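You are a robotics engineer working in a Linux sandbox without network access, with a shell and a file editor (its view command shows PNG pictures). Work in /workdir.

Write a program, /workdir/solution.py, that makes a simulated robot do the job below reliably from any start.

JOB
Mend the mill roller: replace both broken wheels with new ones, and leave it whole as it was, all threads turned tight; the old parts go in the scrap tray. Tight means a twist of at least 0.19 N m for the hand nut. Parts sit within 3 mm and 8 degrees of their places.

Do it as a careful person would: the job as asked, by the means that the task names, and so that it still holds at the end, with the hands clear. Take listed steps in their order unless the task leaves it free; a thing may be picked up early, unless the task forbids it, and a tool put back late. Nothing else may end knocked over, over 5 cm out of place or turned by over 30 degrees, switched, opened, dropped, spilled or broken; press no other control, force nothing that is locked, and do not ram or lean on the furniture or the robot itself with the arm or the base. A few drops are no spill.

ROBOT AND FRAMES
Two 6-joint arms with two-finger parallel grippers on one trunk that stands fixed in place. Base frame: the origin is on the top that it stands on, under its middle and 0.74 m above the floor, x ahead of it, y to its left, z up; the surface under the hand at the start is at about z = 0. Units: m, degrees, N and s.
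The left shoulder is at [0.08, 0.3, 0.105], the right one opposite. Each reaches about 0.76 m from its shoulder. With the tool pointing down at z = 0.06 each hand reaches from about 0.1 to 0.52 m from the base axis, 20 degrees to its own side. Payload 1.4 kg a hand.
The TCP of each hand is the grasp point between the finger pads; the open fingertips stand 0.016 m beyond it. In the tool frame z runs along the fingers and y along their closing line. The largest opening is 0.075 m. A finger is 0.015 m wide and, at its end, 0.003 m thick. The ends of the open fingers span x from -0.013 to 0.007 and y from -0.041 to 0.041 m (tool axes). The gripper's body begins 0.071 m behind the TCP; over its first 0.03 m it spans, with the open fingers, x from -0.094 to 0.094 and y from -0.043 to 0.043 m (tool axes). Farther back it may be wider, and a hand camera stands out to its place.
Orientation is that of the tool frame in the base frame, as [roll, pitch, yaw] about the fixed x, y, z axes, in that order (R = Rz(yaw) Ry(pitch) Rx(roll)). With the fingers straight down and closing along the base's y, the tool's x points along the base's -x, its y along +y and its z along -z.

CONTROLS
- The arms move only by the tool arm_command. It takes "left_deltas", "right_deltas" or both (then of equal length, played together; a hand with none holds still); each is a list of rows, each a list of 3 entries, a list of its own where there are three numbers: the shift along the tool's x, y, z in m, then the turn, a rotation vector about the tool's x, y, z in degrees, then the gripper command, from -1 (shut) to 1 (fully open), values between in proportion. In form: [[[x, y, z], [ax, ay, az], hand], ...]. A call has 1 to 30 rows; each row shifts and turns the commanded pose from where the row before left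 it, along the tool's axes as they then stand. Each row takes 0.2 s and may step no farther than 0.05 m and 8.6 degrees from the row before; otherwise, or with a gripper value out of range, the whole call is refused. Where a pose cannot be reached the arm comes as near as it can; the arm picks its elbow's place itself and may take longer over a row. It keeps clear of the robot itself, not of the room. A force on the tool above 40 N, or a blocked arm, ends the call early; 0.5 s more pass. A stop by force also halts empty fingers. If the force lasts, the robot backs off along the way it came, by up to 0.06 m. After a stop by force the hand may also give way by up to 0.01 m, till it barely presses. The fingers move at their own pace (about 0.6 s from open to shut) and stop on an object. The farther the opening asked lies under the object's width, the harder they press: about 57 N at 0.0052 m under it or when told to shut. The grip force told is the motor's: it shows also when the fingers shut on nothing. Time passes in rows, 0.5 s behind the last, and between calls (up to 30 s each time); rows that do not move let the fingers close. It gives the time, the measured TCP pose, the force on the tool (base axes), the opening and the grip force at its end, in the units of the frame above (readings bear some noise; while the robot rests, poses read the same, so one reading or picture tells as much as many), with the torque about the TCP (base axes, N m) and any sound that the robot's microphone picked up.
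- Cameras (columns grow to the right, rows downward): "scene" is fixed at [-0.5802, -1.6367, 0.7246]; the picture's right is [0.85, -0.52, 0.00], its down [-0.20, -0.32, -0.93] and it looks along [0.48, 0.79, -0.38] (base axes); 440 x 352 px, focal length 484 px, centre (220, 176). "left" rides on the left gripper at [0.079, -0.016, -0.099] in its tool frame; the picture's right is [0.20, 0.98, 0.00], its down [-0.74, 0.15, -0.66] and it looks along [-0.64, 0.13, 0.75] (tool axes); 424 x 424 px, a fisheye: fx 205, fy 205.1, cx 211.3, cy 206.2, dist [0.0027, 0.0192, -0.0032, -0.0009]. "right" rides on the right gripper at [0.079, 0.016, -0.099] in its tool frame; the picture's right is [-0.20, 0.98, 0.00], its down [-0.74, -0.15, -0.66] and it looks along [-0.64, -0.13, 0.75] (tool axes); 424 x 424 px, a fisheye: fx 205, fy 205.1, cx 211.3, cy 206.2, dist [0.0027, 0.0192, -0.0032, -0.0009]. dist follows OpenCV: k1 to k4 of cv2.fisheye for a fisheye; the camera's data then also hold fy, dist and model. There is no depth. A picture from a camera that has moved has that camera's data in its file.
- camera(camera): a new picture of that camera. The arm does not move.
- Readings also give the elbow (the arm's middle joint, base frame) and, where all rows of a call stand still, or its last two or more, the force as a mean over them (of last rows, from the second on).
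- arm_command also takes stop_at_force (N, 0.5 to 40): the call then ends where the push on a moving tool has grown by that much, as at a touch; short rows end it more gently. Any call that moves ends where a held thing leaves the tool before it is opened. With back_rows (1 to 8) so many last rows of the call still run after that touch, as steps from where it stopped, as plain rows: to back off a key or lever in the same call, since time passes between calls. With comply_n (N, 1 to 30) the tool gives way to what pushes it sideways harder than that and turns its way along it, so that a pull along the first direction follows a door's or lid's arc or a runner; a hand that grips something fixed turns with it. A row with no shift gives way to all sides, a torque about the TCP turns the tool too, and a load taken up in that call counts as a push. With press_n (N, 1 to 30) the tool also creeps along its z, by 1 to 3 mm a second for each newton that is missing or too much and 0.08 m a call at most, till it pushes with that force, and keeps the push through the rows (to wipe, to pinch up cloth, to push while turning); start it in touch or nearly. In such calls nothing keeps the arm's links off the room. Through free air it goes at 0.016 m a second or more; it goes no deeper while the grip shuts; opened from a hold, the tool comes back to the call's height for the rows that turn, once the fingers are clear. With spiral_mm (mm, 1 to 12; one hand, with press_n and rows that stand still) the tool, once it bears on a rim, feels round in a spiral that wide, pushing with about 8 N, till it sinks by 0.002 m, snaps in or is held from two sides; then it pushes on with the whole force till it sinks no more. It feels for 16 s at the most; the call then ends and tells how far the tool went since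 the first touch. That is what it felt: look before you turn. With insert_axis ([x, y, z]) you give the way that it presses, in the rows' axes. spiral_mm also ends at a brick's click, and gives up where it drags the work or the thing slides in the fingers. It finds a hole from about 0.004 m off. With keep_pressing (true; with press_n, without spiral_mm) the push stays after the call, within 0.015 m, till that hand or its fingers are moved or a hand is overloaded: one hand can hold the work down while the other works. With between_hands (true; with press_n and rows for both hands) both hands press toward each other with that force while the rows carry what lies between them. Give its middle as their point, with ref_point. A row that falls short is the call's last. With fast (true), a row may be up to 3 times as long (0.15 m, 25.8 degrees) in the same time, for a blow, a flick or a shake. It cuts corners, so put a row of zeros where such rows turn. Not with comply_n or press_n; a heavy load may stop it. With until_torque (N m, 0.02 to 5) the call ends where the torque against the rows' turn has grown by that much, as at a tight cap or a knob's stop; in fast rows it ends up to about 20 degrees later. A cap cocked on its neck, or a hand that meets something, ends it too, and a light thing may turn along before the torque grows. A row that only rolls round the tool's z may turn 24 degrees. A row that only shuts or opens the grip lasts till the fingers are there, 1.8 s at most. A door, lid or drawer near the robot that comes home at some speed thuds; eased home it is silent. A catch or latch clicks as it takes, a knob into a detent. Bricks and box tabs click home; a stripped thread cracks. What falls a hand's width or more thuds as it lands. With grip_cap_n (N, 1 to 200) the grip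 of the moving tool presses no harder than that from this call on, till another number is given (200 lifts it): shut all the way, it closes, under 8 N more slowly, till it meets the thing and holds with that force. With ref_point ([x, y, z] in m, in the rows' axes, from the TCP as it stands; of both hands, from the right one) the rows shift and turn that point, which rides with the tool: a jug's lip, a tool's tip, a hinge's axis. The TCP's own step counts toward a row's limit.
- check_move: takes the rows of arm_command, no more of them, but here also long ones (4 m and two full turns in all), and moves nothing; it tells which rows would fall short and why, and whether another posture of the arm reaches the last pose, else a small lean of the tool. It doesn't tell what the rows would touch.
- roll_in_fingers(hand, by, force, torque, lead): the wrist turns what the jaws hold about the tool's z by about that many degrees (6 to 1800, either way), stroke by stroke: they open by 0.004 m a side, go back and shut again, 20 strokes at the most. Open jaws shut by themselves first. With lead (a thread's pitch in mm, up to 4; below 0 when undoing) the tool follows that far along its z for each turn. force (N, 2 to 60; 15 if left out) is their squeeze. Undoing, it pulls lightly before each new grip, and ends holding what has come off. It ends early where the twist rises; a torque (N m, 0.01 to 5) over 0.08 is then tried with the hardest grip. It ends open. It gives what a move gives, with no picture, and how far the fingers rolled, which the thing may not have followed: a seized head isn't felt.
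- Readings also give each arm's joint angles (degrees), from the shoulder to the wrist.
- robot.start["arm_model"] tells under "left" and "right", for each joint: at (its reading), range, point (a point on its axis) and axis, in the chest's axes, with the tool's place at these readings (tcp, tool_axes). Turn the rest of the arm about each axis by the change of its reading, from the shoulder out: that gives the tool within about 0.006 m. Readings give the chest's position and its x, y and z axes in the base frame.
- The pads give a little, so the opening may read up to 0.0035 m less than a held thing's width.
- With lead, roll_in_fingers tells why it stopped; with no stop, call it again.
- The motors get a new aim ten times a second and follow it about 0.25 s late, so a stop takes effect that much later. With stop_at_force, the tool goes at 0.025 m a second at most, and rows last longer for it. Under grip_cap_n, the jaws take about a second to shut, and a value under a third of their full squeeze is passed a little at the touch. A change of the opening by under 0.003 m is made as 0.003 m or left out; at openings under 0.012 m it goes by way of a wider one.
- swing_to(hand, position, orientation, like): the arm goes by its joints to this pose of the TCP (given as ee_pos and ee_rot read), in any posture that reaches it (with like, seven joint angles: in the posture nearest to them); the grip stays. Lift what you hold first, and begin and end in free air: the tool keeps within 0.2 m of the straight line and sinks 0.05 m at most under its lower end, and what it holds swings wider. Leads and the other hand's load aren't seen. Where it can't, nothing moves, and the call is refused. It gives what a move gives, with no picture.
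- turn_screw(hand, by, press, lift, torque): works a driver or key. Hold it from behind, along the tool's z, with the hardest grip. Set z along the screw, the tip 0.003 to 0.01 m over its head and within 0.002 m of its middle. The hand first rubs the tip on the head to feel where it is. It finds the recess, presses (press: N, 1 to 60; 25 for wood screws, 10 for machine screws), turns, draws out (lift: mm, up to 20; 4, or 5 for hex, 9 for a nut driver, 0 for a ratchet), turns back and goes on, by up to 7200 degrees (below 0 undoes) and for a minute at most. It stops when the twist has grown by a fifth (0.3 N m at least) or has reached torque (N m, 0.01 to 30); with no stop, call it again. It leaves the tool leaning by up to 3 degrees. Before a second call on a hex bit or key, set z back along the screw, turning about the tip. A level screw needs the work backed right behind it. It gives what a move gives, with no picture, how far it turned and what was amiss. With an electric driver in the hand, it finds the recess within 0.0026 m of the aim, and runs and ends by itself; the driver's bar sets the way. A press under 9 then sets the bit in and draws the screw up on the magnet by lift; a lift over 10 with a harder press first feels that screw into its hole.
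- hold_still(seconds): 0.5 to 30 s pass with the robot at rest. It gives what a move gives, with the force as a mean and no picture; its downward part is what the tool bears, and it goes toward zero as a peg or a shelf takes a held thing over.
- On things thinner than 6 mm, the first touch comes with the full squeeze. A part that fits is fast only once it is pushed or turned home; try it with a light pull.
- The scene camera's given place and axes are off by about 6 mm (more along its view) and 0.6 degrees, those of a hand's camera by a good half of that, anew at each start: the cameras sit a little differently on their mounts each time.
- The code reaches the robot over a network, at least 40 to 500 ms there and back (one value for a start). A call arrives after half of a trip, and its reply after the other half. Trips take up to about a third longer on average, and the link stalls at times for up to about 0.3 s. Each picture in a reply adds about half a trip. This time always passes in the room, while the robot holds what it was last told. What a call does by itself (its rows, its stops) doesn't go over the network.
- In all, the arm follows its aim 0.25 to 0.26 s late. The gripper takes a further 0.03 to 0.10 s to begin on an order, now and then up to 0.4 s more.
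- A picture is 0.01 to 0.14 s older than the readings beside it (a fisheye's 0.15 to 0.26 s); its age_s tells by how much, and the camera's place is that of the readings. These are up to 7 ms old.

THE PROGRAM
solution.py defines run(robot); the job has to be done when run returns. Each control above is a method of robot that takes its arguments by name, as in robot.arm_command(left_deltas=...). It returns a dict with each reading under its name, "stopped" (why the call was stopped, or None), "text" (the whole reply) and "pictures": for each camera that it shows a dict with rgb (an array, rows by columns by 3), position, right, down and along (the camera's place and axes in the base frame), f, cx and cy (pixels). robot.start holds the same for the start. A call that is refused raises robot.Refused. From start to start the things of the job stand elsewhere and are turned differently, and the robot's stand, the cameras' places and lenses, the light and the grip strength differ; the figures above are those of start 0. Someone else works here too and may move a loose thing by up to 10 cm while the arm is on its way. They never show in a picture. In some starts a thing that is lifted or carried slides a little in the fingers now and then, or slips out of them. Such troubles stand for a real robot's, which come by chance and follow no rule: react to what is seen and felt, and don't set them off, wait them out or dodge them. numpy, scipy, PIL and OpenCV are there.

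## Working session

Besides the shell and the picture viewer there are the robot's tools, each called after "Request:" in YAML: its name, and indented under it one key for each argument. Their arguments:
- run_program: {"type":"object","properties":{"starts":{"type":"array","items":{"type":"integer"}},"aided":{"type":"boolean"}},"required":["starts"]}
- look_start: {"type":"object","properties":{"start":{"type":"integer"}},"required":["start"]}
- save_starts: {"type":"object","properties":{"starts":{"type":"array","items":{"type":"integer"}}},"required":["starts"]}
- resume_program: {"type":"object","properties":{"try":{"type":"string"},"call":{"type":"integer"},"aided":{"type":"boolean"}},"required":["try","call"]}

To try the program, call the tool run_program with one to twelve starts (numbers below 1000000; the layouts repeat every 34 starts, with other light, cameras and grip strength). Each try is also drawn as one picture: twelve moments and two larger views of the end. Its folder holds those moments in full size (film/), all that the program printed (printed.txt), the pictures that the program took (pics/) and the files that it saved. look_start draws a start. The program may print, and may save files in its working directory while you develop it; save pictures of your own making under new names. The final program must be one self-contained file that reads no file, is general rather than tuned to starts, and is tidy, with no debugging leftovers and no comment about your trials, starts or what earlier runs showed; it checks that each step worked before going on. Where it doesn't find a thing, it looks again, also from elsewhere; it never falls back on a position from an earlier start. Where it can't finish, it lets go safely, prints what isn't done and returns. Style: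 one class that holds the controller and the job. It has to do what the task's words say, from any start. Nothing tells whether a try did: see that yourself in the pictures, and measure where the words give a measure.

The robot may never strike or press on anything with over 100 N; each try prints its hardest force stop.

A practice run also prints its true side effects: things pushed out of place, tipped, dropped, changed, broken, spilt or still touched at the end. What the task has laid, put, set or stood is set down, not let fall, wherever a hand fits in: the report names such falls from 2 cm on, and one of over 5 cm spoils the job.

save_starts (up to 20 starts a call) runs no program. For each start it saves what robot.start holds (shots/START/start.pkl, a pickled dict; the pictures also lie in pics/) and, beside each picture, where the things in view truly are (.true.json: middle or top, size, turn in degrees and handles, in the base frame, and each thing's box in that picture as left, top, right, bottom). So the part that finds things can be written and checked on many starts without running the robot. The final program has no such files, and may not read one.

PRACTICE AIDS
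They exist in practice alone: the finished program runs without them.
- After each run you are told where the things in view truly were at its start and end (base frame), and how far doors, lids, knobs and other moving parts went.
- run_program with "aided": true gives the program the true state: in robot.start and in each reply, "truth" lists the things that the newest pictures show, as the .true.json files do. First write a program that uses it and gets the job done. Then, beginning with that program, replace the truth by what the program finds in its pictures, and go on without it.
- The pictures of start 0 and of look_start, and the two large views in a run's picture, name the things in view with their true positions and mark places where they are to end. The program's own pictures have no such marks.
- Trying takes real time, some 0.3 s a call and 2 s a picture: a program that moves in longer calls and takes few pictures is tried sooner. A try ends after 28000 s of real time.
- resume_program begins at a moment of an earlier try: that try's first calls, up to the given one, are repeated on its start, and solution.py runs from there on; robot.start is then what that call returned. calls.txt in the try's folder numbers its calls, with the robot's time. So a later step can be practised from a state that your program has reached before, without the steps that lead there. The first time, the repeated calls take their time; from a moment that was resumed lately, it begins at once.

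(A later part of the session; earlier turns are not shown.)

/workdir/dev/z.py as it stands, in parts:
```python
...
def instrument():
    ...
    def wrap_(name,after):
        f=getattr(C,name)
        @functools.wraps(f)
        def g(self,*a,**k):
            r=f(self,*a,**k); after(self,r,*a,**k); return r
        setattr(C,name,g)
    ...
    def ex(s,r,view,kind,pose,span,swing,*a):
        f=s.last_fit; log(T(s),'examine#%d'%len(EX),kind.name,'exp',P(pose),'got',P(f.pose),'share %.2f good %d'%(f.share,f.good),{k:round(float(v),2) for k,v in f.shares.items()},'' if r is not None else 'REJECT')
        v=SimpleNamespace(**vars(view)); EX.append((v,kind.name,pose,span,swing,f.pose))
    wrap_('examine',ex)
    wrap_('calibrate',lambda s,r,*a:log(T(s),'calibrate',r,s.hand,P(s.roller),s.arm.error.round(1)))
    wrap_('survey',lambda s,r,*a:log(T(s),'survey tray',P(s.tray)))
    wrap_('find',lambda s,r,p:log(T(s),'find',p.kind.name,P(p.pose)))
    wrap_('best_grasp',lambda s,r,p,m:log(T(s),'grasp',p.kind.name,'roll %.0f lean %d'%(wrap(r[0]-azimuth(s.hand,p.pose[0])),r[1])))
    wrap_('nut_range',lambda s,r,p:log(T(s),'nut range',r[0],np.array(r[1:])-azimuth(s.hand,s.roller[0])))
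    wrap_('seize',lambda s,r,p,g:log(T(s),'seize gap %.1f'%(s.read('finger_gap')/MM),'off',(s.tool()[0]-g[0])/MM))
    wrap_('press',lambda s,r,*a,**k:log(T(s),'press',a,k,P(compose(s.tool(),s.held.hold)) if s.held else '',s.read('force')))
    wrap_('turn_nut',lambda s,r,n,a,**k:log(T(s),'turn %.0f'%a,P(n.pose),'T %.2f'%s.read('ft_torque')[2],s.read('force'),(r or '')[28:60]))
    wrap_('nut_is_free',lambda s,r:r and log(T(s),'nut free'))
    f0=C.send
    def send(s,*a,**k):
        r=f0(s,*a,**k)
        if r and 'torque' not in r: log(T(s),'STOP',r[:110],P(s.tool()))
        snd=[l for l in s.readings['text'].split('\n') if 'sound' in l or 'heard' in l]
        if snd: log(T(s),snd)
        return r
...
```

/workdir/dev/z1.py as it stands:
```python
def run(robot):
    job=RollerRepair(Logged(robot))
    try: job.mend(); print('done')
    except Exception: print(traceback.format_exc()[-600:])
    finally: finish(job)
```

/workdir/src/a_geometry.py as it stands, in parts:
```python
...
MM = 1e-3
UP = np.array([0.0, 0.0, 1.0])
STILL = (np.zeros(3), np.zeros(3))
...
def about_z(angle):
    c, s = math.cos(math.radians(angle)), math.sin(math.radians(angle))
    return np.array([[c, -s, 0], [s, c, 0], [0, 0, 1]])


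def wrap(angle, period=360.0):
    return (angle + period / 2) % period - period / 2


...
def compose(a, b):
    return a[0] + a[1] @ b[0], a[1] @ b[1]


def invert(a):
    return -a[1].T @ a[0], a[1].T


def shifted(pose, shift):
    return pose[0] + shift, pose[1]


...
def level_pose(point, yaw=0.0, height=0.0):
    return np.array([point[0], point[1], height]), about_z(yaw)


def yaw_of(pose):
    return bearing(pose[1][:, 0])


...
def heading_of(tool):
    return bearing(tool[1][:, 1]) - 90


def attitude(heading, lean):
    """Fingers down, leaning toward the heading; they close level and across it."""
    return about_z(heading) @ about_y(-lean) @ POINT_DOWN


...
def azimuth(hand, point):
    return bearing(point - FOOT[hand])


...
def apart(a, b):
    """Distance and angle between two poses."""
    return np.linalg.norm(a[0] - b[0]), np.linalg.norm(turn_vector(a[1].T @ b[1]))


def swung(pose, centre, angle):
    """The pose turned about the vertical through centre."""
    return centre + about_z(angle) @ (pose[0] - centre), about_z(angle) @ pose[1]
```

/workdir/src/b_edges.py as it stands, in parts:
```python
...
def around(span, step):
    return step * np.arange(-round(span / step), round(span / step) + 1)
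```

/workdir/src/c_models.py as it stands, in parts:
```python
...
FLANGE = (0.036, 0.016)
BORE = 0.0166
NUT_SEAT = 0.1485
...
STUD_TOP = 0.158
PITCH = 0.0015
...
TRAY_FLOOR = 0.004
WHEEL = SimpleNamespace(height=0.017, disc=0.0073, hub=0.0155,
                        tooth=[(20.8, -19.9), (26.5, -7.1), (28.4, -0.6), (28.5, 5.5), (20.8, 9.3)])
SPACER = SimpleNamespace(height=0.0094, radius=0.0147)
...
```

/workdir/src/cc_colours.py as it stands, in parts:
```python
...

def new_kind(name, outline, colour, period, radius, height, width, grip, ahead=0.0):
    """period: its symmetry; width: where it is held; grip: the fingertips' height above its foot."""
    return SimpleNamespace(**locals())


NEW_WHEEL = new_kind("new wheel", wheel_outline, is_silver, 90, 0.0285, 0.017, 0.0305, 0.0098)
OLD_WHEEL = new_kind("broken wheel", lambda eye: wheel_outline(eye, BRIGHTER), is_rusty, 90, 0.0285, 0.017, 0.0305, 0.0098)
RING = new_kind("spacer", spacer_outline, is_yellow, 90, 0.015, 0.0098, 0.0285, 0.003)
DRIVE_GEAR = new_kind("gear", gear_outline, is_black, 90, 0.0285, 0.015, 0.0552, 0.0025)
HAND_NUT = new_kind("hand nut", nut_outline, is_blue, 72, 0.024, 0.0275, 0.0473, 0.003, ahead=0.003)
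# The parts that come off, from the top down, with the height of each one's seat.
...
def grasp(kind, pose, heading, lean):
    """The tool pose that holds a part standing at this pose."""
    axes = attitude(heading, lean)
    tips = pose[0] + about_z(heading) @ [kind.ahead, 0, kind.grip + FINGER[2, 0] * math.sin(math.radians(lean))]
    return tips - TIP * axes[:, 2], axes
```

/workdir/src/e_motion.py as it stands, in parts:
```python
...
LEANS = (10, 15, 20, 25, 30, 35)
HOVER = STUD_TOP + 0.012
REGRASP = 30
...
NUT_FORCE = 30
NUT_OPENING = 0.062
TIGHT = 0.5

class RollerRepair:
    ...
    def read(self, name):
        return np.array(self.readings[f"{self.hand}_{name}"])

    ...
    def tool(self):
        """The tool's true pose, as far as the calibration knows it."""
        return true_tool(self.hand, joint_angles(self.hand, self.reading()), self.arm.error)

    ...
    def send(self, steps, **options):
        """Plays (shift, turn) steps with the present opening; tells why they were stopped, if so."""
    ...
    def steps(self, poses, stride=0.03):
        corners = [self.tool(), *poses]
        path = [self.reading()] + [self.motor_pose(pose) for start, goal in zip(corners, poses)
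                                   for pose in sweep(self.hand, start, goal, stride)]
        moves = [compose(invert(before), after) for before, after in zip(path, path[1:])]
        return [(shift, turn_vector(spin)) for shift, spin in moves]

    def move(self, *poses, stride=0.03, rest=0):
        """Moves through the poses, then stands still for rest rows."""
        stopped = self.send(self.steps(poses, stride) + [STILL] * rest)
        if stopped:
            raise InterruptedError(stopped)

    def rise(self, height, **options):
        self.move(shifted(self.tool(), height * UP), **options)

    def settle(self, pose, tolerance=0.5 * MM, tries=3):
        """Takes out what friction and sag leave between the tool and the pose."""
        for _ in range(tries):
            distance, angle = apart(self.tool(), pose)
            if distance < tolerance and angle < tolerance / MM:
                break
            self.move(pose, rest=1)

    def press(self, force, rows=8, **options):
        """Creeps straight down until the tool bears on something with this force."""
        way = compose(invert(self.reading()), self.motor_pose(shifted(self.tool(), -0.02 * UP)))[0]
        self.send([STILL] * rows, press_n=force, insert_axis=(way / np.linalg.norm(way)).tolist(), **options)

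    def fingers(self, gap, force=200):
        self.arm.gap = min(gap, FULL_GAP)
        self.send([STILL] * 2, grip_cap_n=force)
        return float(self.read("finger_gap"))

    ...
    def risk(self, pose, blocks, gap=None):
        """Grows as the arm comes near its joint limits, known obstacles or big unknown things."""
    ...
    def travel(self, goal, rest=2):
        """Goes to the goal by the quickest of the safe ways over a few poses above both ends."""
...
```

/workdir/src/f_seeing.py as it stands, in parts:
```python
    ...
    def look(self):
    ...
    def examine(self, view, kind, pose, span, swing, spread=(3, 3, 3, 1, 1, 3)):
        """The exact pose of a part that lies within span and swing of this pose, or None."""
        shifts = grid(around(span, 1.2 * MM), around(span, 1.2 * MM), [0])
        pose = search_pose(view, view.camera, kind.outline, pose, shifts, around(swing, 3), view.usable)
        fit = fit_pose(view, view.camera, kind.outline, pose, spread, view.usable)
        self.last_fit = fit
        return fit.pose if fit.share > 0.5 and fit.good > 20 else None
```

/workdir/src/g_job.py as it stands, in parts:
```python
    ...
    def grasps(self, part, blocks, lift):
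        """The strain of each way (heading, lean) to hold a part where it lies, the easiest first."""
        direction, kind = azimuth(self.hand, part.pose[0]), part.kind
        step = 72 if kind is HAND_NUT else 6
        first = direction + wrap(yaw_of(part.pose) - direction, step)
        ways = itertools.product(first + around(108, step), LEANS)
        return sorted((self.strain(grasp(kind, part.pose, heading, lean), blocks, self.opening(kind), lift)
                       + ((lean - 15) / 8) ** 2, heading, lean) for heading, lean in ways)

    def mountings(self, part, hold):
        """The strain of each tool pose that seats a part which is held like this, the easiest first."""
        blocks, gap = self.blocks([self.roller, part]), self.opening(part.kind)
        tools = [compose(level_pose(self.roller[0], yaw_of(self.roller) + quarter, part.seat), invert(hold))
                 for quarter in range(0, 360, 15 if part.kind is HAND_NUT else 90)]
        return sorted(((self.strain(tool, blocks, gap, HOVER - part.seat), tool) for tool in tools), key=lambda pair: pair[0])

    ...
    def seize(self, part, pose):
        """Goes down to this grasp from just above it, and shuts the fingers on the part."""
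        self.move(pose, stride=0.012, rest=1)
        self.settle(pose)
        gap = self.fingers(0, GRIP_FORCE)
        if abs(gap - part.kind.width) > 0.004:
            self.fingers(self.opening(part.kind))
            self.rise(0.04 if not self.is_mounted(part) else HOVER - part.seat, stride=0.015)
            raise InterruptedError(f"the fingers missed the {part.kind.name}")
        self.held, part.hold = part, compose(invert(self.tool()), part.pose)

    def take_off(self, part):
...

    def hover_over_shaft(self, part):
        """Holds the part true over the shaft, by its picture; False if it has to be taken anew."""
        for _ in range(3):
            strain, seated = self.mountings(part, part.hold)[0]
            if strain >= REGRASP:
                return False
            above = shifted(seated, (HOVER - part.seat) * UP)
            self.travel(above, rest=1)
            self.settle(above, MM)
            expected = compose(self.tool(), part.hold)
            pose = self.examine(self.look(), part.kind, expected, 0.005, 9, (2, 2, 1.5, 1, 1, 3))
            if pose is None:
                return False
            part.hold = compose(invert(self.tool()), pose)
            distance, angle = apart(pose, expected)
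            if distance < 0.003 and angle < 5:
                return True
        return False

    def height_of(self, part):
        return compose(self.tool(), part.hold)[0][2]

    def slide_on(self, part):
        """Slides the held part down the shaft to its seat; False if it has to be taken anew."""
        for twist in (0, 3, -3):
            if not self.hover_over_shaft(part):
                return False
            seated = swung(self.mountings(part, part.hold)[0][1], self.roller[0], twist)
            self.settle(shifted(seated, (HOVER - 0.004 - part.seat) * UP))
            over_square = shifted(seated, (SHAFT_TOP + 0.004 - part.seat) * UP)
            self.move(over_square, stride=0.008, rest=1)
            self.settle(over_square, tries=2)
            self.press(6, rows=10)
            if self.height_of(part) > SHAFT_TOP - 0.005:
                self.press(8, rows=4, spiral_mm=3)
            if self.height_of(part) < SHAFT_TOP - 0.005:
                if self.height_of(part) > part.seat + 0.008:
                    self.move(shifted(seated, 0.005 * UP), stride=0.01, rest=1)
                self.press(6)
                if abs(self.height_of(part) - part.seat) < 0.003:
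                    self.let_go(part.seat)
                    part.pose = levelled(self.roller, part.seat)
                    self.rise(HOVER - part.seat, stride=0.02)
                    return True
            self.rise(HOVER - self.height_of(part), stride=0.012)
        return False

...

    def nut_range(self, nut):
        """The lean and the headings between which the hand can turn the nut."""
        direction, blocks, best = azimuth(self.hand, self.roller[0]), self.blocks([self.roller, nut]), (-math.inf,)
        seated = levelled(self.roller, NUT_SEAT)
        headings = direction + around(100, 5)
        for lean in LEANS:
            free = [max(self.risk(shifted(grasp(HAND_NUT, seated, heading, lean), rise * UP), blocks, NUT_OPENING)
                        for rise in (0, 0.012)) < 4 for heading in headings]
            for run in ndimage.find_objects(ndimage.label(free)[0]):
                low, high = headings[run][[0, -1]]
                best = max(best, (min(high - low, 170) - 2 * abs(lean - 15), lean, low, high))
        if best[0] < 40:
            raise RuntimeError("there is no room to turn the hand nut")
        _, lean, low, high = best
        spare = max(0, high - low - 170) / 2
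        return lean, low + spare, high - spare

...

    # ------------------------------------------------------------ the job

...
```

```bash
cd /workdir && python3 - <<'EOF'
def sub(p,a,b,n=1):
    s=open(p).read(); assert s.count(a)>=1,(p,a); open(p,'w').write(s.replace(a,b) if n==0 else s.replace(a,b,n))
sub('src/c_models.py',"""hub=0.0155,
                        tooth=[(20.8, -19.9), (26.5, -7.1), (28.4, -0.6), (28.5, 5.5), (20.8, 9.3)])""","""hub=0.0158,
                        tooth=[(21.2, -19.9), (27.0, -7.1), (28.9, -0.6), (29.0, 5.5), (21.2, 9.3)])""")
sub('src/c_models.py',"BORE = 0.0166","BORE = 0.0167")
sub('src/cc_colours.py',"width, grip, ahead=0.0)","width, grip)")
sub('src/cc_colours.py',", 0.003, ahead=0.003)",", 0.003)")
sub('src/cc_colours.py',"0.0285, 0.017,","0.029, 0.017,",0)
sub('src/cc_colours.py','''    """The tool pose that holds a part standing at this pose."""
    axes = attitude(heading, lean)
    tips = pose[0] + about_z(heading) @ [kind.ahead, 0,''','''    """The tool pose that holds a part standing at this pose; the nut's widest place isn't its middle."""
    axes = attitude(heading, lean)
    ahead = 0.005 * math.cos(math.radians(5 * (heading - yaw_of(pose)))) - 0.002 if kind is HAND_NUT else 0.0
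    tips = pose[0] + about_z(heading) @ [ahead, 0,''')
g='src/g_job.py'
sub(g,"step = 72 if kind is HAND_NUT else 6","step = 36 if kind is HAND_NUT else 6")
sub(g,"""        self.held, part.hold = part, compose(invert(self.tool()), part.pose)
""","""        self.take(part)

    def take(self, part):
        \"\"\"Notes how a part sits in the shut fingers, which have drawn it to their middle.\"\"\"
        position, axes = compose(invert(self.tool()), part.pose)
        self.held, part.hold = part, (position * [1, 0, 1], axes)
""")
s=open(g).read()
a=s.index("    def hover_over_shaft"); b=s.index("    def height_of")
s=s[:a]+'''    def hover_over_shaft(self, part):
        """Holds the part true over the shaft, by its picture; False if it has to be taken anew."""
        for _ in range(3):
            strain, seated = self.mountings(part, part.hold)[0]
            if strain >= REGRASP:
                return False
            above = shifted(seated, (HOVER - part.seat) * UP)
            self.travel(above, rest=2)
            expected = compose(self.tool(), part.hold)
            pose = self.examine(self.look(), part.kind, expected, 0.004, 6, (2, 2, 1.5, 1, 1, 3))
            if pose is None:
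                return True
            distance, angle = apart(pose, expected)
            if distance < 0.003 and angle < 5:
                return True
            part.hold = compose(invert(self.tool()), pose)
        return False

'''+s[b:]
a=s.index("    def nut_range"); b=s.index("    # ------------------------------------------------------------ the job")
s=s[:a]+'''    def free_swing(self, tool, rise):
        """The widest range of headings through which this tool pose can be swung round the shaft."""
        blocks = self.blocks([self.roller])
        headings = azimuth(self.hand, self.roller[0]) + around(85, 2.5)
        poses = [swung(tool, self.roller[0], heading - heading_of(tool)) for heading in headings]
        free = [max(self.risk(shifted(pose, lift * UP), blocks, NUT_OPENING) for lift in (0, rise)) < 4 for pose in poses]
        return max((headings[run][[0, -1]] for run in ndimage.find_objects(ndimage.label(free)[0])),
                   key=np.ptp, default=headings[[0, 0]])

    def nut_range(self):
        """The lean and the headings between which the hand can best turn the nut."""
        options = []
        for lean in LEANS:
            swings = [self.free_swing(grasp(HAND_NUT, level_pose(self.roller[0], 0, NUT_SEAT), heading, lean), 0.011)
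                      for heading in (0, 36)]
            low, high = max(swing[0] for swing in swings), min(swing[1] for swing in swings)
            options.append((high - low - 2 * abs(lean - 15), lean, low, high))
        _, lean, low, high = max(options)
        if high - low < 45:
            raise RuntimeError("there is no room to turn the hand nut")
        return lean, low, high

    def nut_grasp(self, nut, lean, near):
        """The grasp whose heading is nearest to this one; the nut is held along a lobe or against one."""
        return grasp(HAND_NUT, nut.pose, near + wrap(yaw_of(nut.pose) - near, 36), lean)

    def swing(self, angle, lead=0.0):
        """The poses of the tool on its way round the shaft, along a thread of this lead."""
        return [shifted(swung(self.tool(), self.roller[0], part), part / 360 * lead * UP)
                for part in np.linspace(0, angle, 2 + int(abs(angle) / 7.2))[1:]]

    def grip_nut(self, nut, lean, near):
        """Swings the open fingers round the nut to this heading or so, and shuts them on it."""
        aim = self.nut_grasp(nut, lean, near)
        self.move(*self.swing(wrap(heading_of(aim) - heading_of(self.tool())))[:-1], aim, rest=2)
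        pose = self.examine(self.look(), HAND_NUT, nut.pose, 0.0024, 18, (1, 1, 1.5, 0.5, 0.5, 5))
        if pose is not None:
            nut.pose = level_pose(self.roller[0], yaw_of(pose), np.clip(pose[0][2], NUT_SEAT, STUD_TOP))
        self.settle(self.nut_grasp(nut, lean, heading_of(aim)), 1.2 * MM, 2)
        if abs(self.fingers(0, NUT_FORCE) - HAND_NUT.width) > 0.005:
            raise InterruptedError("the fingers missed the hand nut")

    def turn_nut(self, nut, angle, rest=0, **options):
        """Turns the gripped nut along its thread; tells why it was stopped, if so."""
        start = self.tool()
        stopped = self.send(self.steps(self.swing(angle, PITCH)) + [STILL] * rest, **options)
        turned = angle + wrap(heading_of(self.tool()) - heading_of(start) - angle)
        nut.pose = level_pose(self.roller[0], yaw_of(nut.pose) + turned, nut.pose[0][2] + turned / 360 * PITCH)
        return stopped

    def turn_left(self, heading):
        """The turn from the tool's heading to this one."""
        return wrap(heading - heading_of(self.tool()))

    def nut_is_free(self):
        """Pulls lightly at the gripped nut; if the thread holds, the hand comes back."""
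        start, pulled = self.tool()[0][2], 0.0
        for pull in (0.005, 0.004):
            if self.send(self.steps([shifted(self.tool(), pull * UP)]) + [STILL] * 2):
                return False
            pulled += pull
            if self.tool()[0][2] - start < 0.45 * pulled and self.read("force")[2] < -8:
                break
        else:
            if self.tool()[0][2] - start > 0.6 * pulled:
                return True
        self.rise(-pulled)
        return False

    def reach_nut(self, nut, lean):
        """Brings the open fingers down round the nut from above."""
        pose = self.nut_grasp(nut, lean, azimuth(self.hand, self.roller[0]))
        self.fingers(NUT_OPENING)
        if np.linalg.norm((self.tool()[0] - pose[0])[:2]) < 0.02:
            self.move(shifted(self.tool(), max(0.0, (pose[0] - self.tool()[0])[2] + 0.035) * UP))
        self.travel(shifted(pose, 0.035 * UP))
        self.settle(shifted(pose, 0.035 * UP), MM)
        self.move(pose, stride=0.012)

    def unscrew(self, nut):
        lean, low, high = self.nut_range()
        self.reach_nut(nut, lean)
        for _ in range(90):
            self.grip_nut(nut, lean, low + 18)
            self.turn_nut(nut, self.turn_left(high), rest=1)
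            pose = compose(invert(self.tool()), nut.pose)
            if nut.pose[0][2] > NUT_SEAT + 0.005 and self.nut_is_free():
                nut.pose = compose(self.tool(), pose)
                self.take(nut)
                return self.rise(0.012)
            self.fingers(NUT_OPENING)
        raise RuntimeError("the hand nut does not come off")

    def start_thread(self, nut):
        """Sets the held nut on the stud and turns it until the thread holds it."""
        for _ in range(3):
            if not self.hover_over_shaft(nut):
                return False
            level = compose(level_pose(self.roller[0], 0, STUD_TOP), invert(nut.hold))
            low, high = self.free_swing(level, 0.008)
            if high - low < 60:
                return False
            ready = shifted(swung(level, self.roller[0], high - heading_of(level)), 0.004 * UP)
            self.move(shifted(ready, 0.004 * UP), rest=1)
            self.settle(ready)
            self.press(4)
            nut.pose = level_pose(self.roller[0], yaw_of(compose(self.tool(), nut.hold)), STUD_TOP)
            while self.turn_left(low) < -15:
                self.turn_nut(nut, max(-40, self.turn_left(low)))
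                self.press(4, rows=3)
            if not self.nut_is_free():
                self.held = None
                return True
            self.move(shifted(self.tool(), 0.002 * UP))
        return False

    def tighten(self, nut):
        """Runs the nut down its thread and turns it on until it takes well over the twist asked for."""
        lean, low, high = self.nut_range()
        self.reach_nut(nut, lean)
        running = [0.1]
        for _ in range(90):
            self.grip_nut(nut, lean, high - 18)
            if not self.turn_nut(nut, self.turn_left(low), rest=1, until_torque=0.2):
                running.append(self.read("ft_torque")[2])
            elif nut.pose[0][2] < NUT_SEAT + 0.003:
                self.fingers(0)
                while self.turn_left(low) < -3:
                    self.turn_nut(nut, -3, rest=2)
                    if self.read("ft_torque")[2] > max(np.median(running), 0.1) + TIGHT:
                        self.fingers(NUT_OPENING)
                        return self.rise(0.04)
            self.fingers(NUT_OPENING)
        raise RuntimeError("the hand nut does not get tight")

'''+s[b:]
s=s.replace("""            self.settle(shifted(seated, (HOVER - 0.004 - part.seat) * UP))
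""","""            self.settle(shifted(seated, (HOVER - 0.006 - part.seat) * UP), 0.8 * MM)
""")
open(g,'w').write(s)
sub('src/e_motion.py',"TIGHT = 0.5","TIGHT = 0.45")
sub('dev/z.py',"wrap_('nut_range',lambda s,r,p:","wrap_('nut_range',lambda s,r:")
sub('dev/z.py',"""        snd=[l for l in s.readings['text'].split('\\n') if 'sound' in l or 'heard' in l]""","""        snd=[l[:100] for l in s.readings['text'].split('\\n') if any(w in l for w in('sound','heard','thud','click','crack'))]""")
EOF
./mk.sh dev/z.py dev/z1.py; cat > dev/tr.sh <<'EOF'
#!/bin/bash
# compact trace
cut -c1-${2:-170} /workdir/runs/$1*/trace.txt | grep -v " turn \| grasp " | awk '!(/examine.*hand nut exp/ && /0.0\) got/ && /1[45][0-9]\.[0-9]\|/ && !/REJECT/)'
EOF
chmod +x dev/tr.sh
```

```text
(no output)
```

Request:
run_program:
  starts: [1,2,18,25,27,41,10,13]

```text
start 1: the program ran to its end; ended at 1090 s after 563 calls; force stops 0; side effects: none; picture: runs/022_start1/film.png
truly, at the start (base frame, m): crusher wheel middle [0.225, -0.2, 0.034], turned -90.0 degrees; crusher wheel middle [0.225, -0.2, 0.061], turned -90.0 degrees; crusher wheel middle [0.165, -0.046, 0.009], turned 174.0 degrees; crusher wheel middle [0.301, -0.008, 0.009], turned 81.0 degrees; drive gear middle [0.225, -0.2, 0.141], turned -90.0 degrees; hand nut middle [0.223, -0.2, 0.163], turned -90.0 degrees; broken wheel middle [0.225, -0.2, 0.088], turned -90.0 degrees; broken wheel middle [0.225, -0.2, 0.115], turned -90.0 degrees; apple mill hopper middle [0.5, 0.24, 0.072], turned -82.0 degrees; leaflet middle [0.406, -0.566, 0.133], turned -86.0 degrees; scrap tray middle [0.19, -0.5, 0.015], turned -90.0 degrees
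truly, at the end (base frame, m): crusher wheel middle [0.225, -0.2, 0.034], turned -90.0 degrees; crusher wheel middle [0.225, -0.2, 0.061], turned -90.0 degrees; crusher wheel middle [0.225, -0.2, 0.115], turned 180.0 degrees; crusher wheel middle [0.225, -0.2, 0.088], turned 90.0 degrees; drive gear middle [0.225, -0.2, 0.141], turned -89.0 degrees; hand nut middle [0.223, -0.199, 0.163], turned -108.0 degrees; broken wheel middle [0.192, -0.533, 0.013], turned 163.0 degrees; scrap tray middle [0.19, -0.5, 0.015], turned -90.0 degrees; apple mill hopper middle [0.5, 0.24, 0.072], turned -82.0 degrees; leaflet middle [0.406, -0.566, 0.133], turned -86.0 degrees
Trying again: the new wheel is not where it was
done

start 2: the program ran to its end; ended at 1107 s after 646 calls; force stops 0; side effects: none; picture: runs/022_start2/film.png
truly, at the start (base frame, m): crusher wheel middle [0.194, 0.159, 0.034], turned 45.0 degrees; crusher wheel middle [0.194, 0.159, 0.061], turned 45.0 degrees; crusher wheel middle [0.093, 0.054, 0.009], turned -16.0 degrees; crusher wheel middle [0.235, -0.048, 0.009], turned 17.0 degrees; drive gear middle [0.194, 0.159, 0.141], turned 45.0 degrees; hand nut middle [0.196, 0.158, 0.163], turned 45.0 degrees; broken wheel middle [0.194, 0.159, 0.088], turned 45.0 degrees; broken wheel middle [0.194, 0.159, 0.115], turned 45.0 degrees; scrap top [0.431, 0.346, 0.004], turned 45.0 degrees; scrap tray middle [0.431, 0.346, 0.015], turned 45.0 degrees; leaflet middle [0.248, 0.577, 0.133], turned 30.0 degrees
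truly, at the end (base frame, m): crusher wheel middle [0.194, 0.159, 0.034], turned 45.0 degrees; crusher wheel middle [0.194, 0.159, 0.061], turned 45.0 degrees; crusher wheel middle [0.194, 0.159, 0.115], turned 45.0 degrees; crusher wheel middle [0.195, 0.159, 0.088], turned 45.0 degrees; drive gear middle [0.195, 0.159, 0.141], turned 46.0 degrees; hand nut middle [0.195, 0.157, 0.163], turned 2.0 degrees; broken wheel middle [0.411, 0.322, 0.013], turned 109.0 degrees; broken wheel middle [0.459, 0.374, 0.013], turned 100.0 degrees; scrap top [0.431, 0.346, 0.004], turned 45.0 degrees; scrap tray middle [0.431, 0.346, 0.015], turned 45.0 degrees; leaflet middle [0.248, 0.577, 0.133], turned 30.0 degrees
Trying again: the fingers missed the new wheel
Trying again: the fingers missed the new wheel
Trying again: the fingers missed the new wheel
Trying again: the fingers missed the new wheel
done

start 18: the program ran to its end; ended at 641 s after 393 calls; force stops 0; side effects: none; picture: runs/022_start18/film.png
truly, at the start (base frame, m): crusher wheel middle [0.225, -0.2, 0.034], turned -90.0 degrees; spacer middle [0.225, -0.2, 0.048], turned -90.0 degrees; crusher wheel middle [0.225, -0.2, 0.061], turned -90.0 degrees; spacer middle [0.225, -0.2, 0.075], turned -90.0 degrees; crusher wheel middle [0.134, -0.204, 0.009], turned -57.0 degrees; spacer middle [0.225, -0.2, 0.101], turned -90.0 degrees; crusher wheel middle [0.27, -0.032, 0.009], turned 5.0 degrees; spacer middle [0.225, -0.2, 0.128], turned -90.0 degrees; drive gear middle [0.225, -0.2, 0.141], turned -90.0 degrees; hand nut middle [0.223, -0.2, 0.163], turned -90.0 degrees; broken wheel middle [0.225, -0.2, 0.088], turned -90.0 degrees; broken wheel middle [0.225, -0.2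, 0.115], turned -90.0 degrees; scrap top [0.19, -0.5, 0.004], turned -90.0 degrees; apple mill hopper middle [0.5, 0.24, 0.072], turned -82.0 degrees; leaflet middle [0.422, -0.556, 0.133], turned -75.0 degrees; scrap tray middle [0.19, -0.5, 0.015], turned -90.0 degrees
truly, at the end (base frame, m): crusher wheel middle [0.225, -0.2, 0.035], turned -90.0 degrees; spacer middle [0.225, -0.2, 0.048], turned -90.0 degrees; crusher wheel middle [0.225, -0.2, 0.061], turned -90.0 degrees; spacer middle [0.225, -0.2, 0.075], turned -90.0 degrees; crusher wheel middle [0.134, -0.204, 0.009], turned -57.0 degrees; spacer middle [0.096, -0.102, 0.005], turned -41.0 degrees; crusher wheel middle [0.27, -0.032, 0.009], turned 5.0 degrees; drive gear middle [0.341, -0.103, 0.008], turned -100.0 degrees; hand nut middle [0.154, -0.034, 0.014], turned 18.0 degrees; broken wheel middle [0.191, -0.468, 0.013], turned 173.0 degrees; broken wheel middle [0.192, -0.536, 0.013], turned 179.0 degrees; scrap top [0.19, -0.5, 0.004], turned -90.0 degrees; scrap tray middle [0.19, -0.5, 0.015], turned -90.0 degrees; apple mill hopper middle [0.5, 0.24, 0.072], turned -82.0 degrees
Trying again: the fingers missed the new wheel
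Trying again: the fingers missed the new wheel
Trying again: the fingers missed the new wheel
Trying again: the fingers missed the new wheel
Trying again: the fingers missed the new wheel
Trying again: the fingers missed the new wheel
Trying again: the fingers missed the new wheel
Trying again: the fingers missed the new wheel
Traceback (most recent call last):
  File "solution.py", line 1609, in run
    try: job.mend(); print('done')
         ~~~~~~~~^^
  File "solution.py", line 1491, in mend
    self.persist(self.mount, part)
    ~~~~~~~~~~~~^^^^^^^^^^^^^^^^^^
  File "solution.py", line 1456, in persist
    raise RuntimeError(f"the {part.kind.name} could not be handled")
RuntimeError: the new wheel could not be handled

start 25: the program ran to its end; ended at 485 s after 275 calls; force stops 0; side effects: none; picture: runs/022_start25/film.png
truly, at the start (base frame, m): crusher wheel middle [0.225, -0.2, 0.034], turned -90.0 degrees; crusher wheel middle [0.225, -0.2, 0.061], turned -90.0 degrees; crusher wheel middle [0.186, -0.027, 0.009], turned -81.0 degrees; crusher wheel middle [0.266, 0.192, 0.009], turned -172.0 degrees; drive gear middle [0.225, -0.2, 0.141], turned -90.0 degrees; hand nut middle [0.223, -0.2, 0.163], turned -90.0 degrees; broken wheel middle [0.225, -0.2, 0.088], turned -90.0 degrees; broken wheel middle [0.225, -0.2, 0.115], turned -90.0 degrees; scrap top [0.19, -0.5, 0.004], turned -90.0 degrees; apple mill hopper middle [0.5, 0.24, 0.072], turned -82.0 degrees; leaflet middle [0.409, -0.495, 0.133], turned -93.0 degrees; scrap tray middle [0.19, -0.5, 0.015], turned -90.0 degrees
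truly, at the end (base frame, m): crusher wheel middle [0.225, -0.2, 0.035], turned -90.0 degrees; crusher wheel middle [0.225, -0.2, 0.061], turned -90.0 degrees; spacer middle [0.225, -0.2, 0.075], turned -90.0 degrees; crusher wheel middle [0.186, -0.027, 0.009], turned -81.0 degrees; spacer middle [0.117, 0.035, 0.005], turned -41.0 degrees; crusher wheel middle [0.266, 0.192, 0.009], turned -172.0 degrees; spacer middle [0.352, -0.133, 0.005], turned -121.0 degrees; hand nut middle [0.113, -0.089, 0.014], turned -123.0 degrees; broken wheel middle [0.196, -0.535, 0.013], turned 166.0 degrees; broken wheel middle [0.197, -0.464, 0.013], turned 160.0 degrees; scrap top [0.19, -0.5, 0.004], turned -90.0 degrees; scrap tray middle [0.19, -0.5, 0.015], turned -90.0 degrees; leaflet middle [0.409, -0.495, 0.133], turned -93.0 degrees; apple mill hopper middle [0.5, 0.24, 0.072], turned -82.0 degrees
Trying again: no way leads to a pose
Trying again: no way leads to a pose
Trying again: no way leads to a pose
Trying again: no way leads to a pose
Trying again: no way leads to a pose
Trying again: no way leads to a pose
Trying again: no way leads to a pose
Trying again: no way leads to a pose
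Traceback (most recent call last):
  File "solution.py", line 1609, in run
    try: job.mend(); print('done')
         ~~~~~~~~^^
  File "solution.py", line 1491, in mend
    self.persist(self.mount, part)
    ~~~~~~~~~~~~^^^^^^^^^^^^^^^^^^
  File "solution.py", line 1456, in persist
    raise RuntimeError(f"the {part.kind.name} could not be handled")
RuntimeError: the new wheel could not be handled

start 27: the program ran to its end; ended at 1069 s after 558 calls; force stops 0; side effects: none; picture: runs/022_start27/film.png
truly, at the start (base frame, m): crusher wheel middle [0.225, -0.15, 0.034], turned -90.0 degrees; crusher wheel middle [0.225, -0.15, 0.061], turned -90.0 degrees; crusher wheel middle [0.013, -0.12, 0.009], turned 15.0 degrees; crusher wheel middle [0.347, 0.052, 0.009], turned -173.0 degrees; drive gear middle [0.225, -0.15, 0.141], turned -90.0 degrees; hand nut middle [0.223, -0.15, 0.163], turned -90.0 degrees; broken wheel middle [0.225, -0.15, 0.088], turned -90.0 degrees; broken wheel middle [0.225, -0.15, 0.115], turned -90.0 degrees; apple mill hopper middle [0.5, 0.29, 0.072], turned -82.0 degrees; leaflet middle [0.506, -0.4, 0.133], turned -85.0 degrees; scrap tray middle [0.19, -0.45, 0.015], turned -90.0 degrees
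truly, at the end (base frame, m): crusher wheel middle [0.225, -0.15, 0.034], turned -89.0 degrees; crusher wheel middle [0.225, -0.15, 0.061], turned -89.0 degrees; crusher wheel middle [0.225, -0.15, 0.115], turned -91.0 degrees; crusher wheel middle [0.225, -0.15, 0.088], turned 180.0 degrees; drive gear middle [0.225, -0.15, 0.141], turned -89.0 degrees; hand nut middle [0.223, -0.149, 0.163], turned -117.0 degrees; scrap tray middle [0.19, -0.45, 0.015], turned -90.0 degrees; apple mill hopper middle [0.5, 0.29, 0.072], turned -82.0 degrees; leaflet middle [0.506, -0.4, 0.133], turned -85.0 degrees
done

start 41: the program ran to its end; ended at 75 s after 50 calls; force stops 0; side effects: none; picture: runs/022_start41/film.png
truly, at the start (base frame, m): crusher wheel middle [0.125, -0.2, 0.034], turned -90.0 degrees; crusher wheel middle [0.125, -0.2, 0.061], turned -90.0 degrees; crusher wheel middle [0.174, 0.209, 0.009], turned -49.0 degrees; crusher wheel middle [0.069, -0.078, 0.009], turned 1.0 degrees; drive gear middle [0.125, -0.2, 0.141], turned -90.0 degrees; hand nut middle [0.123, -0.2, 0.163], turned -90.0 degrees; broken wheel middle [0.125, -0.2, 0.088], turned -90.0 degrees; broken wheel middle [0.125, -0.2, 0.115], turned -90.0 degrees; scrap top [0.09, -0.5, 0.004], turned -90.0 degrees; apple mill hopper middle [0.398, 0.24, 0.072], turned -82.0 degrees; leaflet middle [0.336, -0.543, 0.133], turned -76.0 degrees; scrap tray middle [0.09, -0.5, 0.015], turned -90.0 degrees
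truly, at the end (base frame, m): crusher wheel middle [0.125, -0.2, 0.034], turned -90.0 degrees; crusher wheel middle [0.125, -0.2, 0.061], turned -90.0 degrees; crusher wheel middle [0.174, 0.209, 0.009], turned -49.0 degrees; crusher wheel middle [0.069, -0.078, 0.009], turned 1.0 degrees; drive gear middle [0.125, -0.2, 0.141], turned -90.0 degrees; hand nut middle [0.123, -0.2, 0.163], turned -90.0 degrees; broken wheel middle [0.125, -0.2, 0.088], turned -90.0 degrees; broken wheel middle [0.125, -0.2, 0.115], turned -90.0 degrees; scrap top [0.09, -0.5, 0.004], turned -90.0 degrees; scrap tray middle [0.09, -0.5, 0.015], turned -90.0 degrees; leaflet middle [0.336, -0.543, 0.133], turned -76.0 degrees; apple mill hopper middle [0.398, 0.24, 0.072], turned -82.0 degrees
Trying again: no way leads to a pose
Trying again: no way leads to a pose
Trying again: no way leads to a pose
Trying again: no way leads to a pose
Trying again: no way leads to a pose
Trying again: no way leads to a pose
Trying again: no way leads to a pose
Trying again: no way leads to a pose
Traceback (most recent call last):
  File "solution.py", line 1609, in run
    try: job.mend(); print('done')
         ~~~~~~~~^^
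  File "solution.py", line 1489, in mend
    self.persist(self.remove, part)
    ~~~~~~~~~~~~^^^^^^^^^^^^^^^^^^^
  File "solution.py", line 1456, in persist
    raise RuntimeError(f"the {part.kind.name} could not be handled")
RuntimeError: the hand nut could not be handled

start 10: the program ran to its end; ended at 316 s after 168 calls; force stops 0; side effects: none; picture: runs/022_start10/film.png
truly, at the start (base frame, m): crusher wheel middle [0.225, -0.15, 0.034], turned -90.0 degrees; crusher wheel middle [0.225, -0.15, 0.061], turned -90.0 degrees; crusher wheel middle [0.118, -0.034, 0.009], turned 76.0 degrees; crusher wheel middle [0.199, 0.207, 0.009], turned -132.0 degrees; drive gear middle [0.225, -0.15, 0.141], turned -90.0 degrees; hand nut middle [0.223, -0.15, 0.163], turned -90.0 degrees; broken wheel middle [0.225, -0.15, 0.088], turned -90.0 degrees; broken wheel middle [0.225, -0.15, 0.115], turned -90.0 degrees; scrap top [0.19, -0.45, 0.004], turned -90.0 degrees; leaflet middle [0.488, -0.463, 0.133], turned -94.0 degrees; apple mill hopper middle [0.5, 0.29, 0.072], turned -82.0 degrees; scrap tray middle [0.19, -0.45, 0.015], turned -90.0 degrees
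truly, at the end (base frame, m): crusher wheel middle [0.225, -0.15, 0.035], turned -90.0 degrees; crusher wheel middle [0.225, -0.15, 0.061], turned -90.0 degrees; crusher wheel middle [0.118, -0.034, 0.009], turned 76.0 degrees; crusher wheel middle [0.199, 0.207, 0.009], turned -132.0 degrees; drive gear middle [0.311, -0.031, 0.008], turned -110.0 degrees; hand nut middle [0.212, -0.007, 0.014], turned -134.0 degrees; broken wheel middle [0.225, -0.15, 0.088], turned -90.0 degrees; broken wheel middle [0.225, -0.15, 0.115], turned -90.0 degrees; scrap top [0.19, -0.45, 0.004], turned -90.0 degrees; apple mill hopper middle [0.5, 0.29, 0.072], turned -82.0 degrees; scrap tray middle [0.19, -0.45, 0.015], turned -90.0 degrees
Trying again: stopped in row 11 (right hand): the held thing left the tool; the commanded pose is now the measured one
Trying again: the gear slipped out of the fingers
           ~^^^^^
  File "solution.py", line 1462, in remove
    self.pick(part, False)
    ~~~~~~~~~^^^^^^^^^^^^^
  File "solution.py", line 1192, in pick
    self.seize(part, self.approach(part, to_mount))
                     ~~~~~~~~~~~~~^^^^^^^^^^^^^^^^
  File "solution.py", line 1176, in approach
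    way = self.best_grasp(part, to_mount and part.exact)
  File "solution.py", line 1551, in g
    r=f(self,*a,**k); after(self,r,*a,**k); return r
  File "solution.py", line 1142, in best_grasp
    raise RuntimeError(f"a {part.kind.name} can't be reached")
RuntimeError: a gear can't be reached

start 13: the program ran to its end; ended at 480 s after 226 calls; force stops 0; side effects: none; picture: runs/022_start13/film.png
truly, at the start (base frame, m): crusher wheel middle [0.225, -0.15, 0.034], turned -90.0 degrees; spacer middle [0.225, -0.15, 0.048], turned -90.0 degrees; crusher wheel middle [0.225, -0.15, 0.061], turned -90.0 degrees; spacer middle [0.225, -0.15, 0.075], turned -90.0 degrees; crusher wheel middle [0.218, -0.016, 0.009], turned 90.0 degrees; spacer middle [0.225, -0.15, 0.101], turned -90.0 degrees; crusher wheel middle [0.275, 0.156, 0.009], turned 74.0 degrees; spacer middle [0.225, -0.15, 0.128], turned -90.0 degrees; drive gear middle [0.225, -0.15, 0.141], turned -90.0 degrees; hand nut middle [0.223, -0.15, 0.163], turned -90.0 degrees; broken wheel middle [0.225, -0.15, 0.088], turned -90.0 degrees; broken wheel middle [0.225, -0.15, 0.115], turned -90.0 degrees; scrap top [0.19, -0.45, 0.004], turned -90.0 degrees; apple mill hopper middle [0.5, 0.29, 0.072], turned -82.0 degrees; leaflet middle [0.447, -0.473, 0.133], turned -76.0 degrees; scrap tray middle [0.19, -0.45, 0.015], turned -90.0 degrees
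truly, at the end (base frame, m): crusher wheel middle [0.225, -0.15, 0.034], turned -90.0 degrees; spacer middle [0.225, -0.15, 0.048], turned -90.0 degrees; crusher wheel middle [0.225, -0.15, 0.061], turned -90.0 degrees; spacer middle [0.225, -0.15, 0.075], turned -90.0 degrees; crusher wheel middle [0.218, -0.016, 0.009], turned 90.0 degrees; spacer middle [0.225, -0.15, 0.101], turned -90.0 degrees; crusher wheel middle [0.275, 0.156, 0.009], turned 74.0 degrees; spacer middle [0.225, -0.15, 0.128], turned -90.0 degrees; drive gear middle [0.225, -0.15, 0.141], turned -90.0 degrees; hand nut middle [0.139, -0.272, 0.017], turned 24.0 degrees; broken wheel middle [0.225, -0.15, 0.088], turned -90.0 degrees; broken wheel middle [0.225, -0.15, 0.115], turned -90.0 degrees; scrap top [0.19, -0.45, 0.004], turned -90.0 degrees; scrap tray middle [0.19, -0.45, 0.015], turned -90.0 degrees; leaflet middle [0.447, -0.473, 0.133], turned -76.0 degrees; apple mill hopper middle [0.5, 0.29, 0.072], turned -82.0 degrees
Trying again: the fingers missed the hand nut
Trying again: the fingers missed the hand nut
Trying again: the fingers missed the hand nut
Trying again: the fingers missed the hand nut
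Trying again: the fingers missed the hand nut
Trying again: the fingers missed the hand nut
Trying again: the fingers missed the hand nut
Trying again: the fingers missed the hand nut
Traceback (most recent call last):
  File "solution.py", line 1609, in run
    try: job.mend(); print('done')
         ~~~~~~~~^^
  File "solution.py", line 1489, in mend
    self.persist(self.remove, part)
    ~~~~~~~~~~~~^^^^^^^^^^^^^^^^^^^
  File "solution.py", line 1456, in persist
    raise RuntimeError(f"the {part.kind.name} could not be handled")
RuntimeError: the hand nut could not be handled
```

```bash
cd /workdir; for s in 13 10; do echo "#### $s"; dev/tr.sh 022_start$s/ 190 | head -34; done 2>&1 | cut -c1-190
```

```text
#### 13
cut: '/workdir/runs/022_start13/*/trace.txt': No such file or directory
#### 10
cut: '/workdir/runs/022_start10/*/trace.txt': No such file or directory
```

```bash
cd /workdir && cat > dev/tr.sh <<'EOF'
#!/bin/bash
# compact trace: run start [width]
cut -c1-${3:-170} /workdir/runs/$1_start$2/trace.txt | grep -v " turn \| grasp " | awk '!(/examine.*hand nut exp/ && /1[45][0-9]\.[0-9]\|/ && !/REJECT/)'
EOF
echo "#### 13"; cut -c1-170 runs/022_start13/trace.txt | sed -n '1,8p;36,56p'; echo "#### 10"; dev/tr.sh 022 10 | tail -22; echo "### 41"; dev/tr.sh 022 41 | head -9; echo "### 25"; dev/tr.sh 022 25 | sed -n '1,5p;24,30p'; grep grasp runs/022_start25/trace.txt | tail -2; echo "### 18"; grep -A12 "mount new" runs/022_start18/trace.txt | head -16 | cut -c1-170
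```

```text
#### 13
  30   46s calibrate True right (216.4 -152.2 0.0|90.5 t0.0) [ 0.   0.4 -0.3  0.5  0.2 -1.8  0.   0.   0.7  0.1 -1.5 -2.8 -1.9  6.5 -0.2 -0.   0.1 -0.3 -0.2  0.3  0.1]
  42   67s survey tray (185.3 -449.1 0.0|90.0 t0.0)
  42   67s find new wheel (261.6 149.0 0.0|0.0 t0.0)
  42   67s find new wheel (207.6 -20.7 0.0|0.0 t0.0)
  42   67s == remove hand nut 0
  42   67s nut range 15 [-77.5  75. ]
  47   79s examine#0 hand nut exp (216.4 -152.2 148.5|36.6 t0.0) got (216.0 -151.3 149.0|38.2 t0.6) share 0.71 good 55 {'nut': 0.71} 
  50   87s turn 117 (216.4 -152.2 149.5|154.6 t0.0) T -0.05 [-3.2 -1.6 -0.3] 
 152  333s turn 144 (216.4 -152.2 157.8|10.5 t0.0) T 0.00 [-1.9  0.   0.2] 
 157  344s ['heard: thud']
 158  344s examine#15 hand nut exp (216.4 -152.2 157.8|10.5 t0.0) got (218.7 -154.7 157.8|-1.5 t0.0) share 0.00 good 0 {'nut': 0.0} REJECT
 161  350s TROUBLE the fingers missed the hand nut
 161  350s == remove hand nut 0
 161  350s nut range 15 [-77.5  75. ]
 168  364s examine#16 hand nut exp (216.4 -152.2 157.8|10.5 t0.0) got (218.5 -155.6 158.8|-6.2 t0.1) share 0.06 good 5 {'nut': 0.06} REJECT
 170  369s TROUBLE the fingers missed the hand nut
 170  369s == remove hand nut 0
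 170  369s nut range 15 [-77.5  75. ]
 179  384s examine#17 hand nut exp (216.4 -152.2 157.8|10.5 t0.0) got (217.6 -154.5 157.4|1.4 t0.0) share 0.03 good 2 {'nut': 0.03} REJECT
 180  388s TROUBLE the fingers missed the hand nut
 180  388s == remove hand nut 0
 180  388s nut range 15 [-77.5  75. ]
 187  401s examine#18 hand nut exp (216.4 -152.2 157.8|10.5 t0.0) got (219.3 -150.1 158.5|-6.5 t0.1) share 0.07 good 5 {'nut': 0.07} REJECT
 189  406s TROUBLE the fingers missed the hand nut
 189  406s == remove hand nut 0
 189  406s nut range 15 [-77.5  75. ]
 196  419s examine#19 hand nut exp (216.4 -152.2 157.8|10.5 t0.0) got (218.7 -154.5 157.4|1.6 t0.0) share 0.03 good 2 {'nut': 0.03} REJECT
 198  424s TROUBLE the fingers missed the hand nut
 198  424s == remove hand nut 0
#### 10
  30   38s calibrate True right (205.5 -149.1 0.0|90.0 t0.0) [ 0.   0.6 -0.3  3.2  0.5 -0.9  0.   0.   1.  -0.5 -1.4  1.6  5.6 -5.3 -0.1  0.1 -0.2 -0.5  0.1  0.5  0.3]
  42   54s survey tray (174.6 -449.4 0.0|90.0 t0.0)
  42   54s find new wheel (180.5 204.0 0.0|0.0 t0.0)
  42   54s find new wheel (99.4 -35.6 0.0|0.0 t0.0)
  42   54s == remove hand nut 0
  42   54s nut range 15 [-85.   82.5]
 149  283s nut free
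 154  292s press (4,) {} (194.9 -10.2 -1.8|-7.4 t0.1) [0.2 0.2 7.3]
 156  294s == remove gear 1
 164  306s seize gap 55.2 off [ 0.35 -0.52  0.01]
 166  312s STOP stopped in row 11 (right hand): the held thing left the tool; the commanded pose is now the measured one (286.3 -26.9 91.5|-144.8 t165.1)
 166  312s TROUBLE stopped in row 11 (right hand): the held thing left the tool; the commanded pose is now the measured one
 166  312s == remove gear 1
 167  314s TROUBLE the gear slipped out of the fingers
 167  314s == remove gear 1
 167  314s find gear (663.1 -144.9 0.0|0.0 t0.0)
### 41
  30   41s calibrate True right (119.6 -202.0 0.0|-89.9 t0.0) [ 0.   0.3 -0.5  0.1  0.6 -0.4  0.   0.   0.2  0.1 -1.1 -1.7 -1.9 -1.9 -0.7 -0.2 -0.   0.5 -0.1 -0.1 -0.5]
  42   58s survey tray (84.8 -502.3 0.0|90.0 t0.0)
  42   58s find new wheel (169.0 203.3 0.0|0.0 t0.0)
  42   58s find new wheel (64.8 -82.4 0.0|0.0 t0.0)
  42   58s == remove hand nut 0
  42   58s nut range 20 [-30.   22.5]
  43   60s TROUBLE no way leads to a pose
  43   60s == remove hand nut 0
  43   60s nut range 20 [-30.   22.5]
### 25
  30   38s calibrate True right (230.7 -196.1 0.0|90.8 t0.0) [ 0.  -0.2 -0.5 -2.4 -1.9 -0.7 -0.   0.   4.1 -0.3 -0.7  0.2 -1.4 -0.7 -0.5  0.1  0.2 -0.4  0.1  0.2 -0.2]
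  42   56s survey tray (202.2 -496.7 0.0|92.0 t0.0)
  42   56s find new wheel (261.3 191.1 0.0|0.0 t0.0)
  42   56s find new wheel (188.1 -24.8 0.0|0.0 t0.0)
  42   56s == remove hand nut 0
 267  468s == mount new wheel 6
 268  470s TROUBLE no way leads to a pose
 268  470s == mount new wheel 6
 269  472s TROUBLE no way leads to a pose
 269  472s == mount new wheel 6
 270  474s TROUBLE no way leads to a pose
 270  474s == mount new wheel 6
 274  483s grasp new wheel roll -2 lean 20
 275  485s grasp new wheel roll -2 lean 20
### 18
 297  528s == mount new wheel 6
 298  529s grasp new wheel roll -70 lean 20
 300  534s examine#21 new wheel exp (129.5 -204.7 0.0|0.0 t0.0) got (132.4 -204.2 -0.7|32.7 t0.3) share 0.98 good 103 {'rim': 0.97, 'bore': 1.0} 
 300  534s grasp new wheel roll -68 lean 15
 302  536s examine#22 new wheel exp (132.4 -204.2 -0.7|32.7 t0.0) got (133.1 -204.1 -0.4|32.8 t0.1) share 0.91 good 92 {'rim': 0.88, 'bore': 1.0} 
 309  546s TROUBLE the fingers missed the new wheel
 309  546s == mount new wheel 6
 310  547s grasp new wheel roll -62 lean 15
 312  548s examine#23 new wheel exp (133.1 -204.1 -0.4|32.8 t0.0) got (132.3 -203.5 -0.1|33.1 t0.5) share 0.99 good 105 {'rim': 0.99, 'bore': 1.0} 
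 312  548s grasp new wheel roll -68 lean 15
 314  550s examine#24 new wheel exp (132.3 -203.5 -0.1|33.1 t0.0) got (132.5 -203.7 0.0|33.0 t0.3) share 0.95 good 98 {'rim': 0.93, 'bore': 1.0} 
 321  559s TROUBLE the fingers missed the new wheel
 321  559s == mount new wheel 6
 322  560s grasp new wheel roll -68 lean 15
 324  562s examine#25 new wheel exp (132.5 -203.7 0.0|33.0 t0.0) got (133.2 -204.1 -0.8|33.0 t0.2) share 0.99 good 106 {'rim': 0.99, 'bore': 1.0} 
 324  562s grasp new wheel roll -68 lean 15
```

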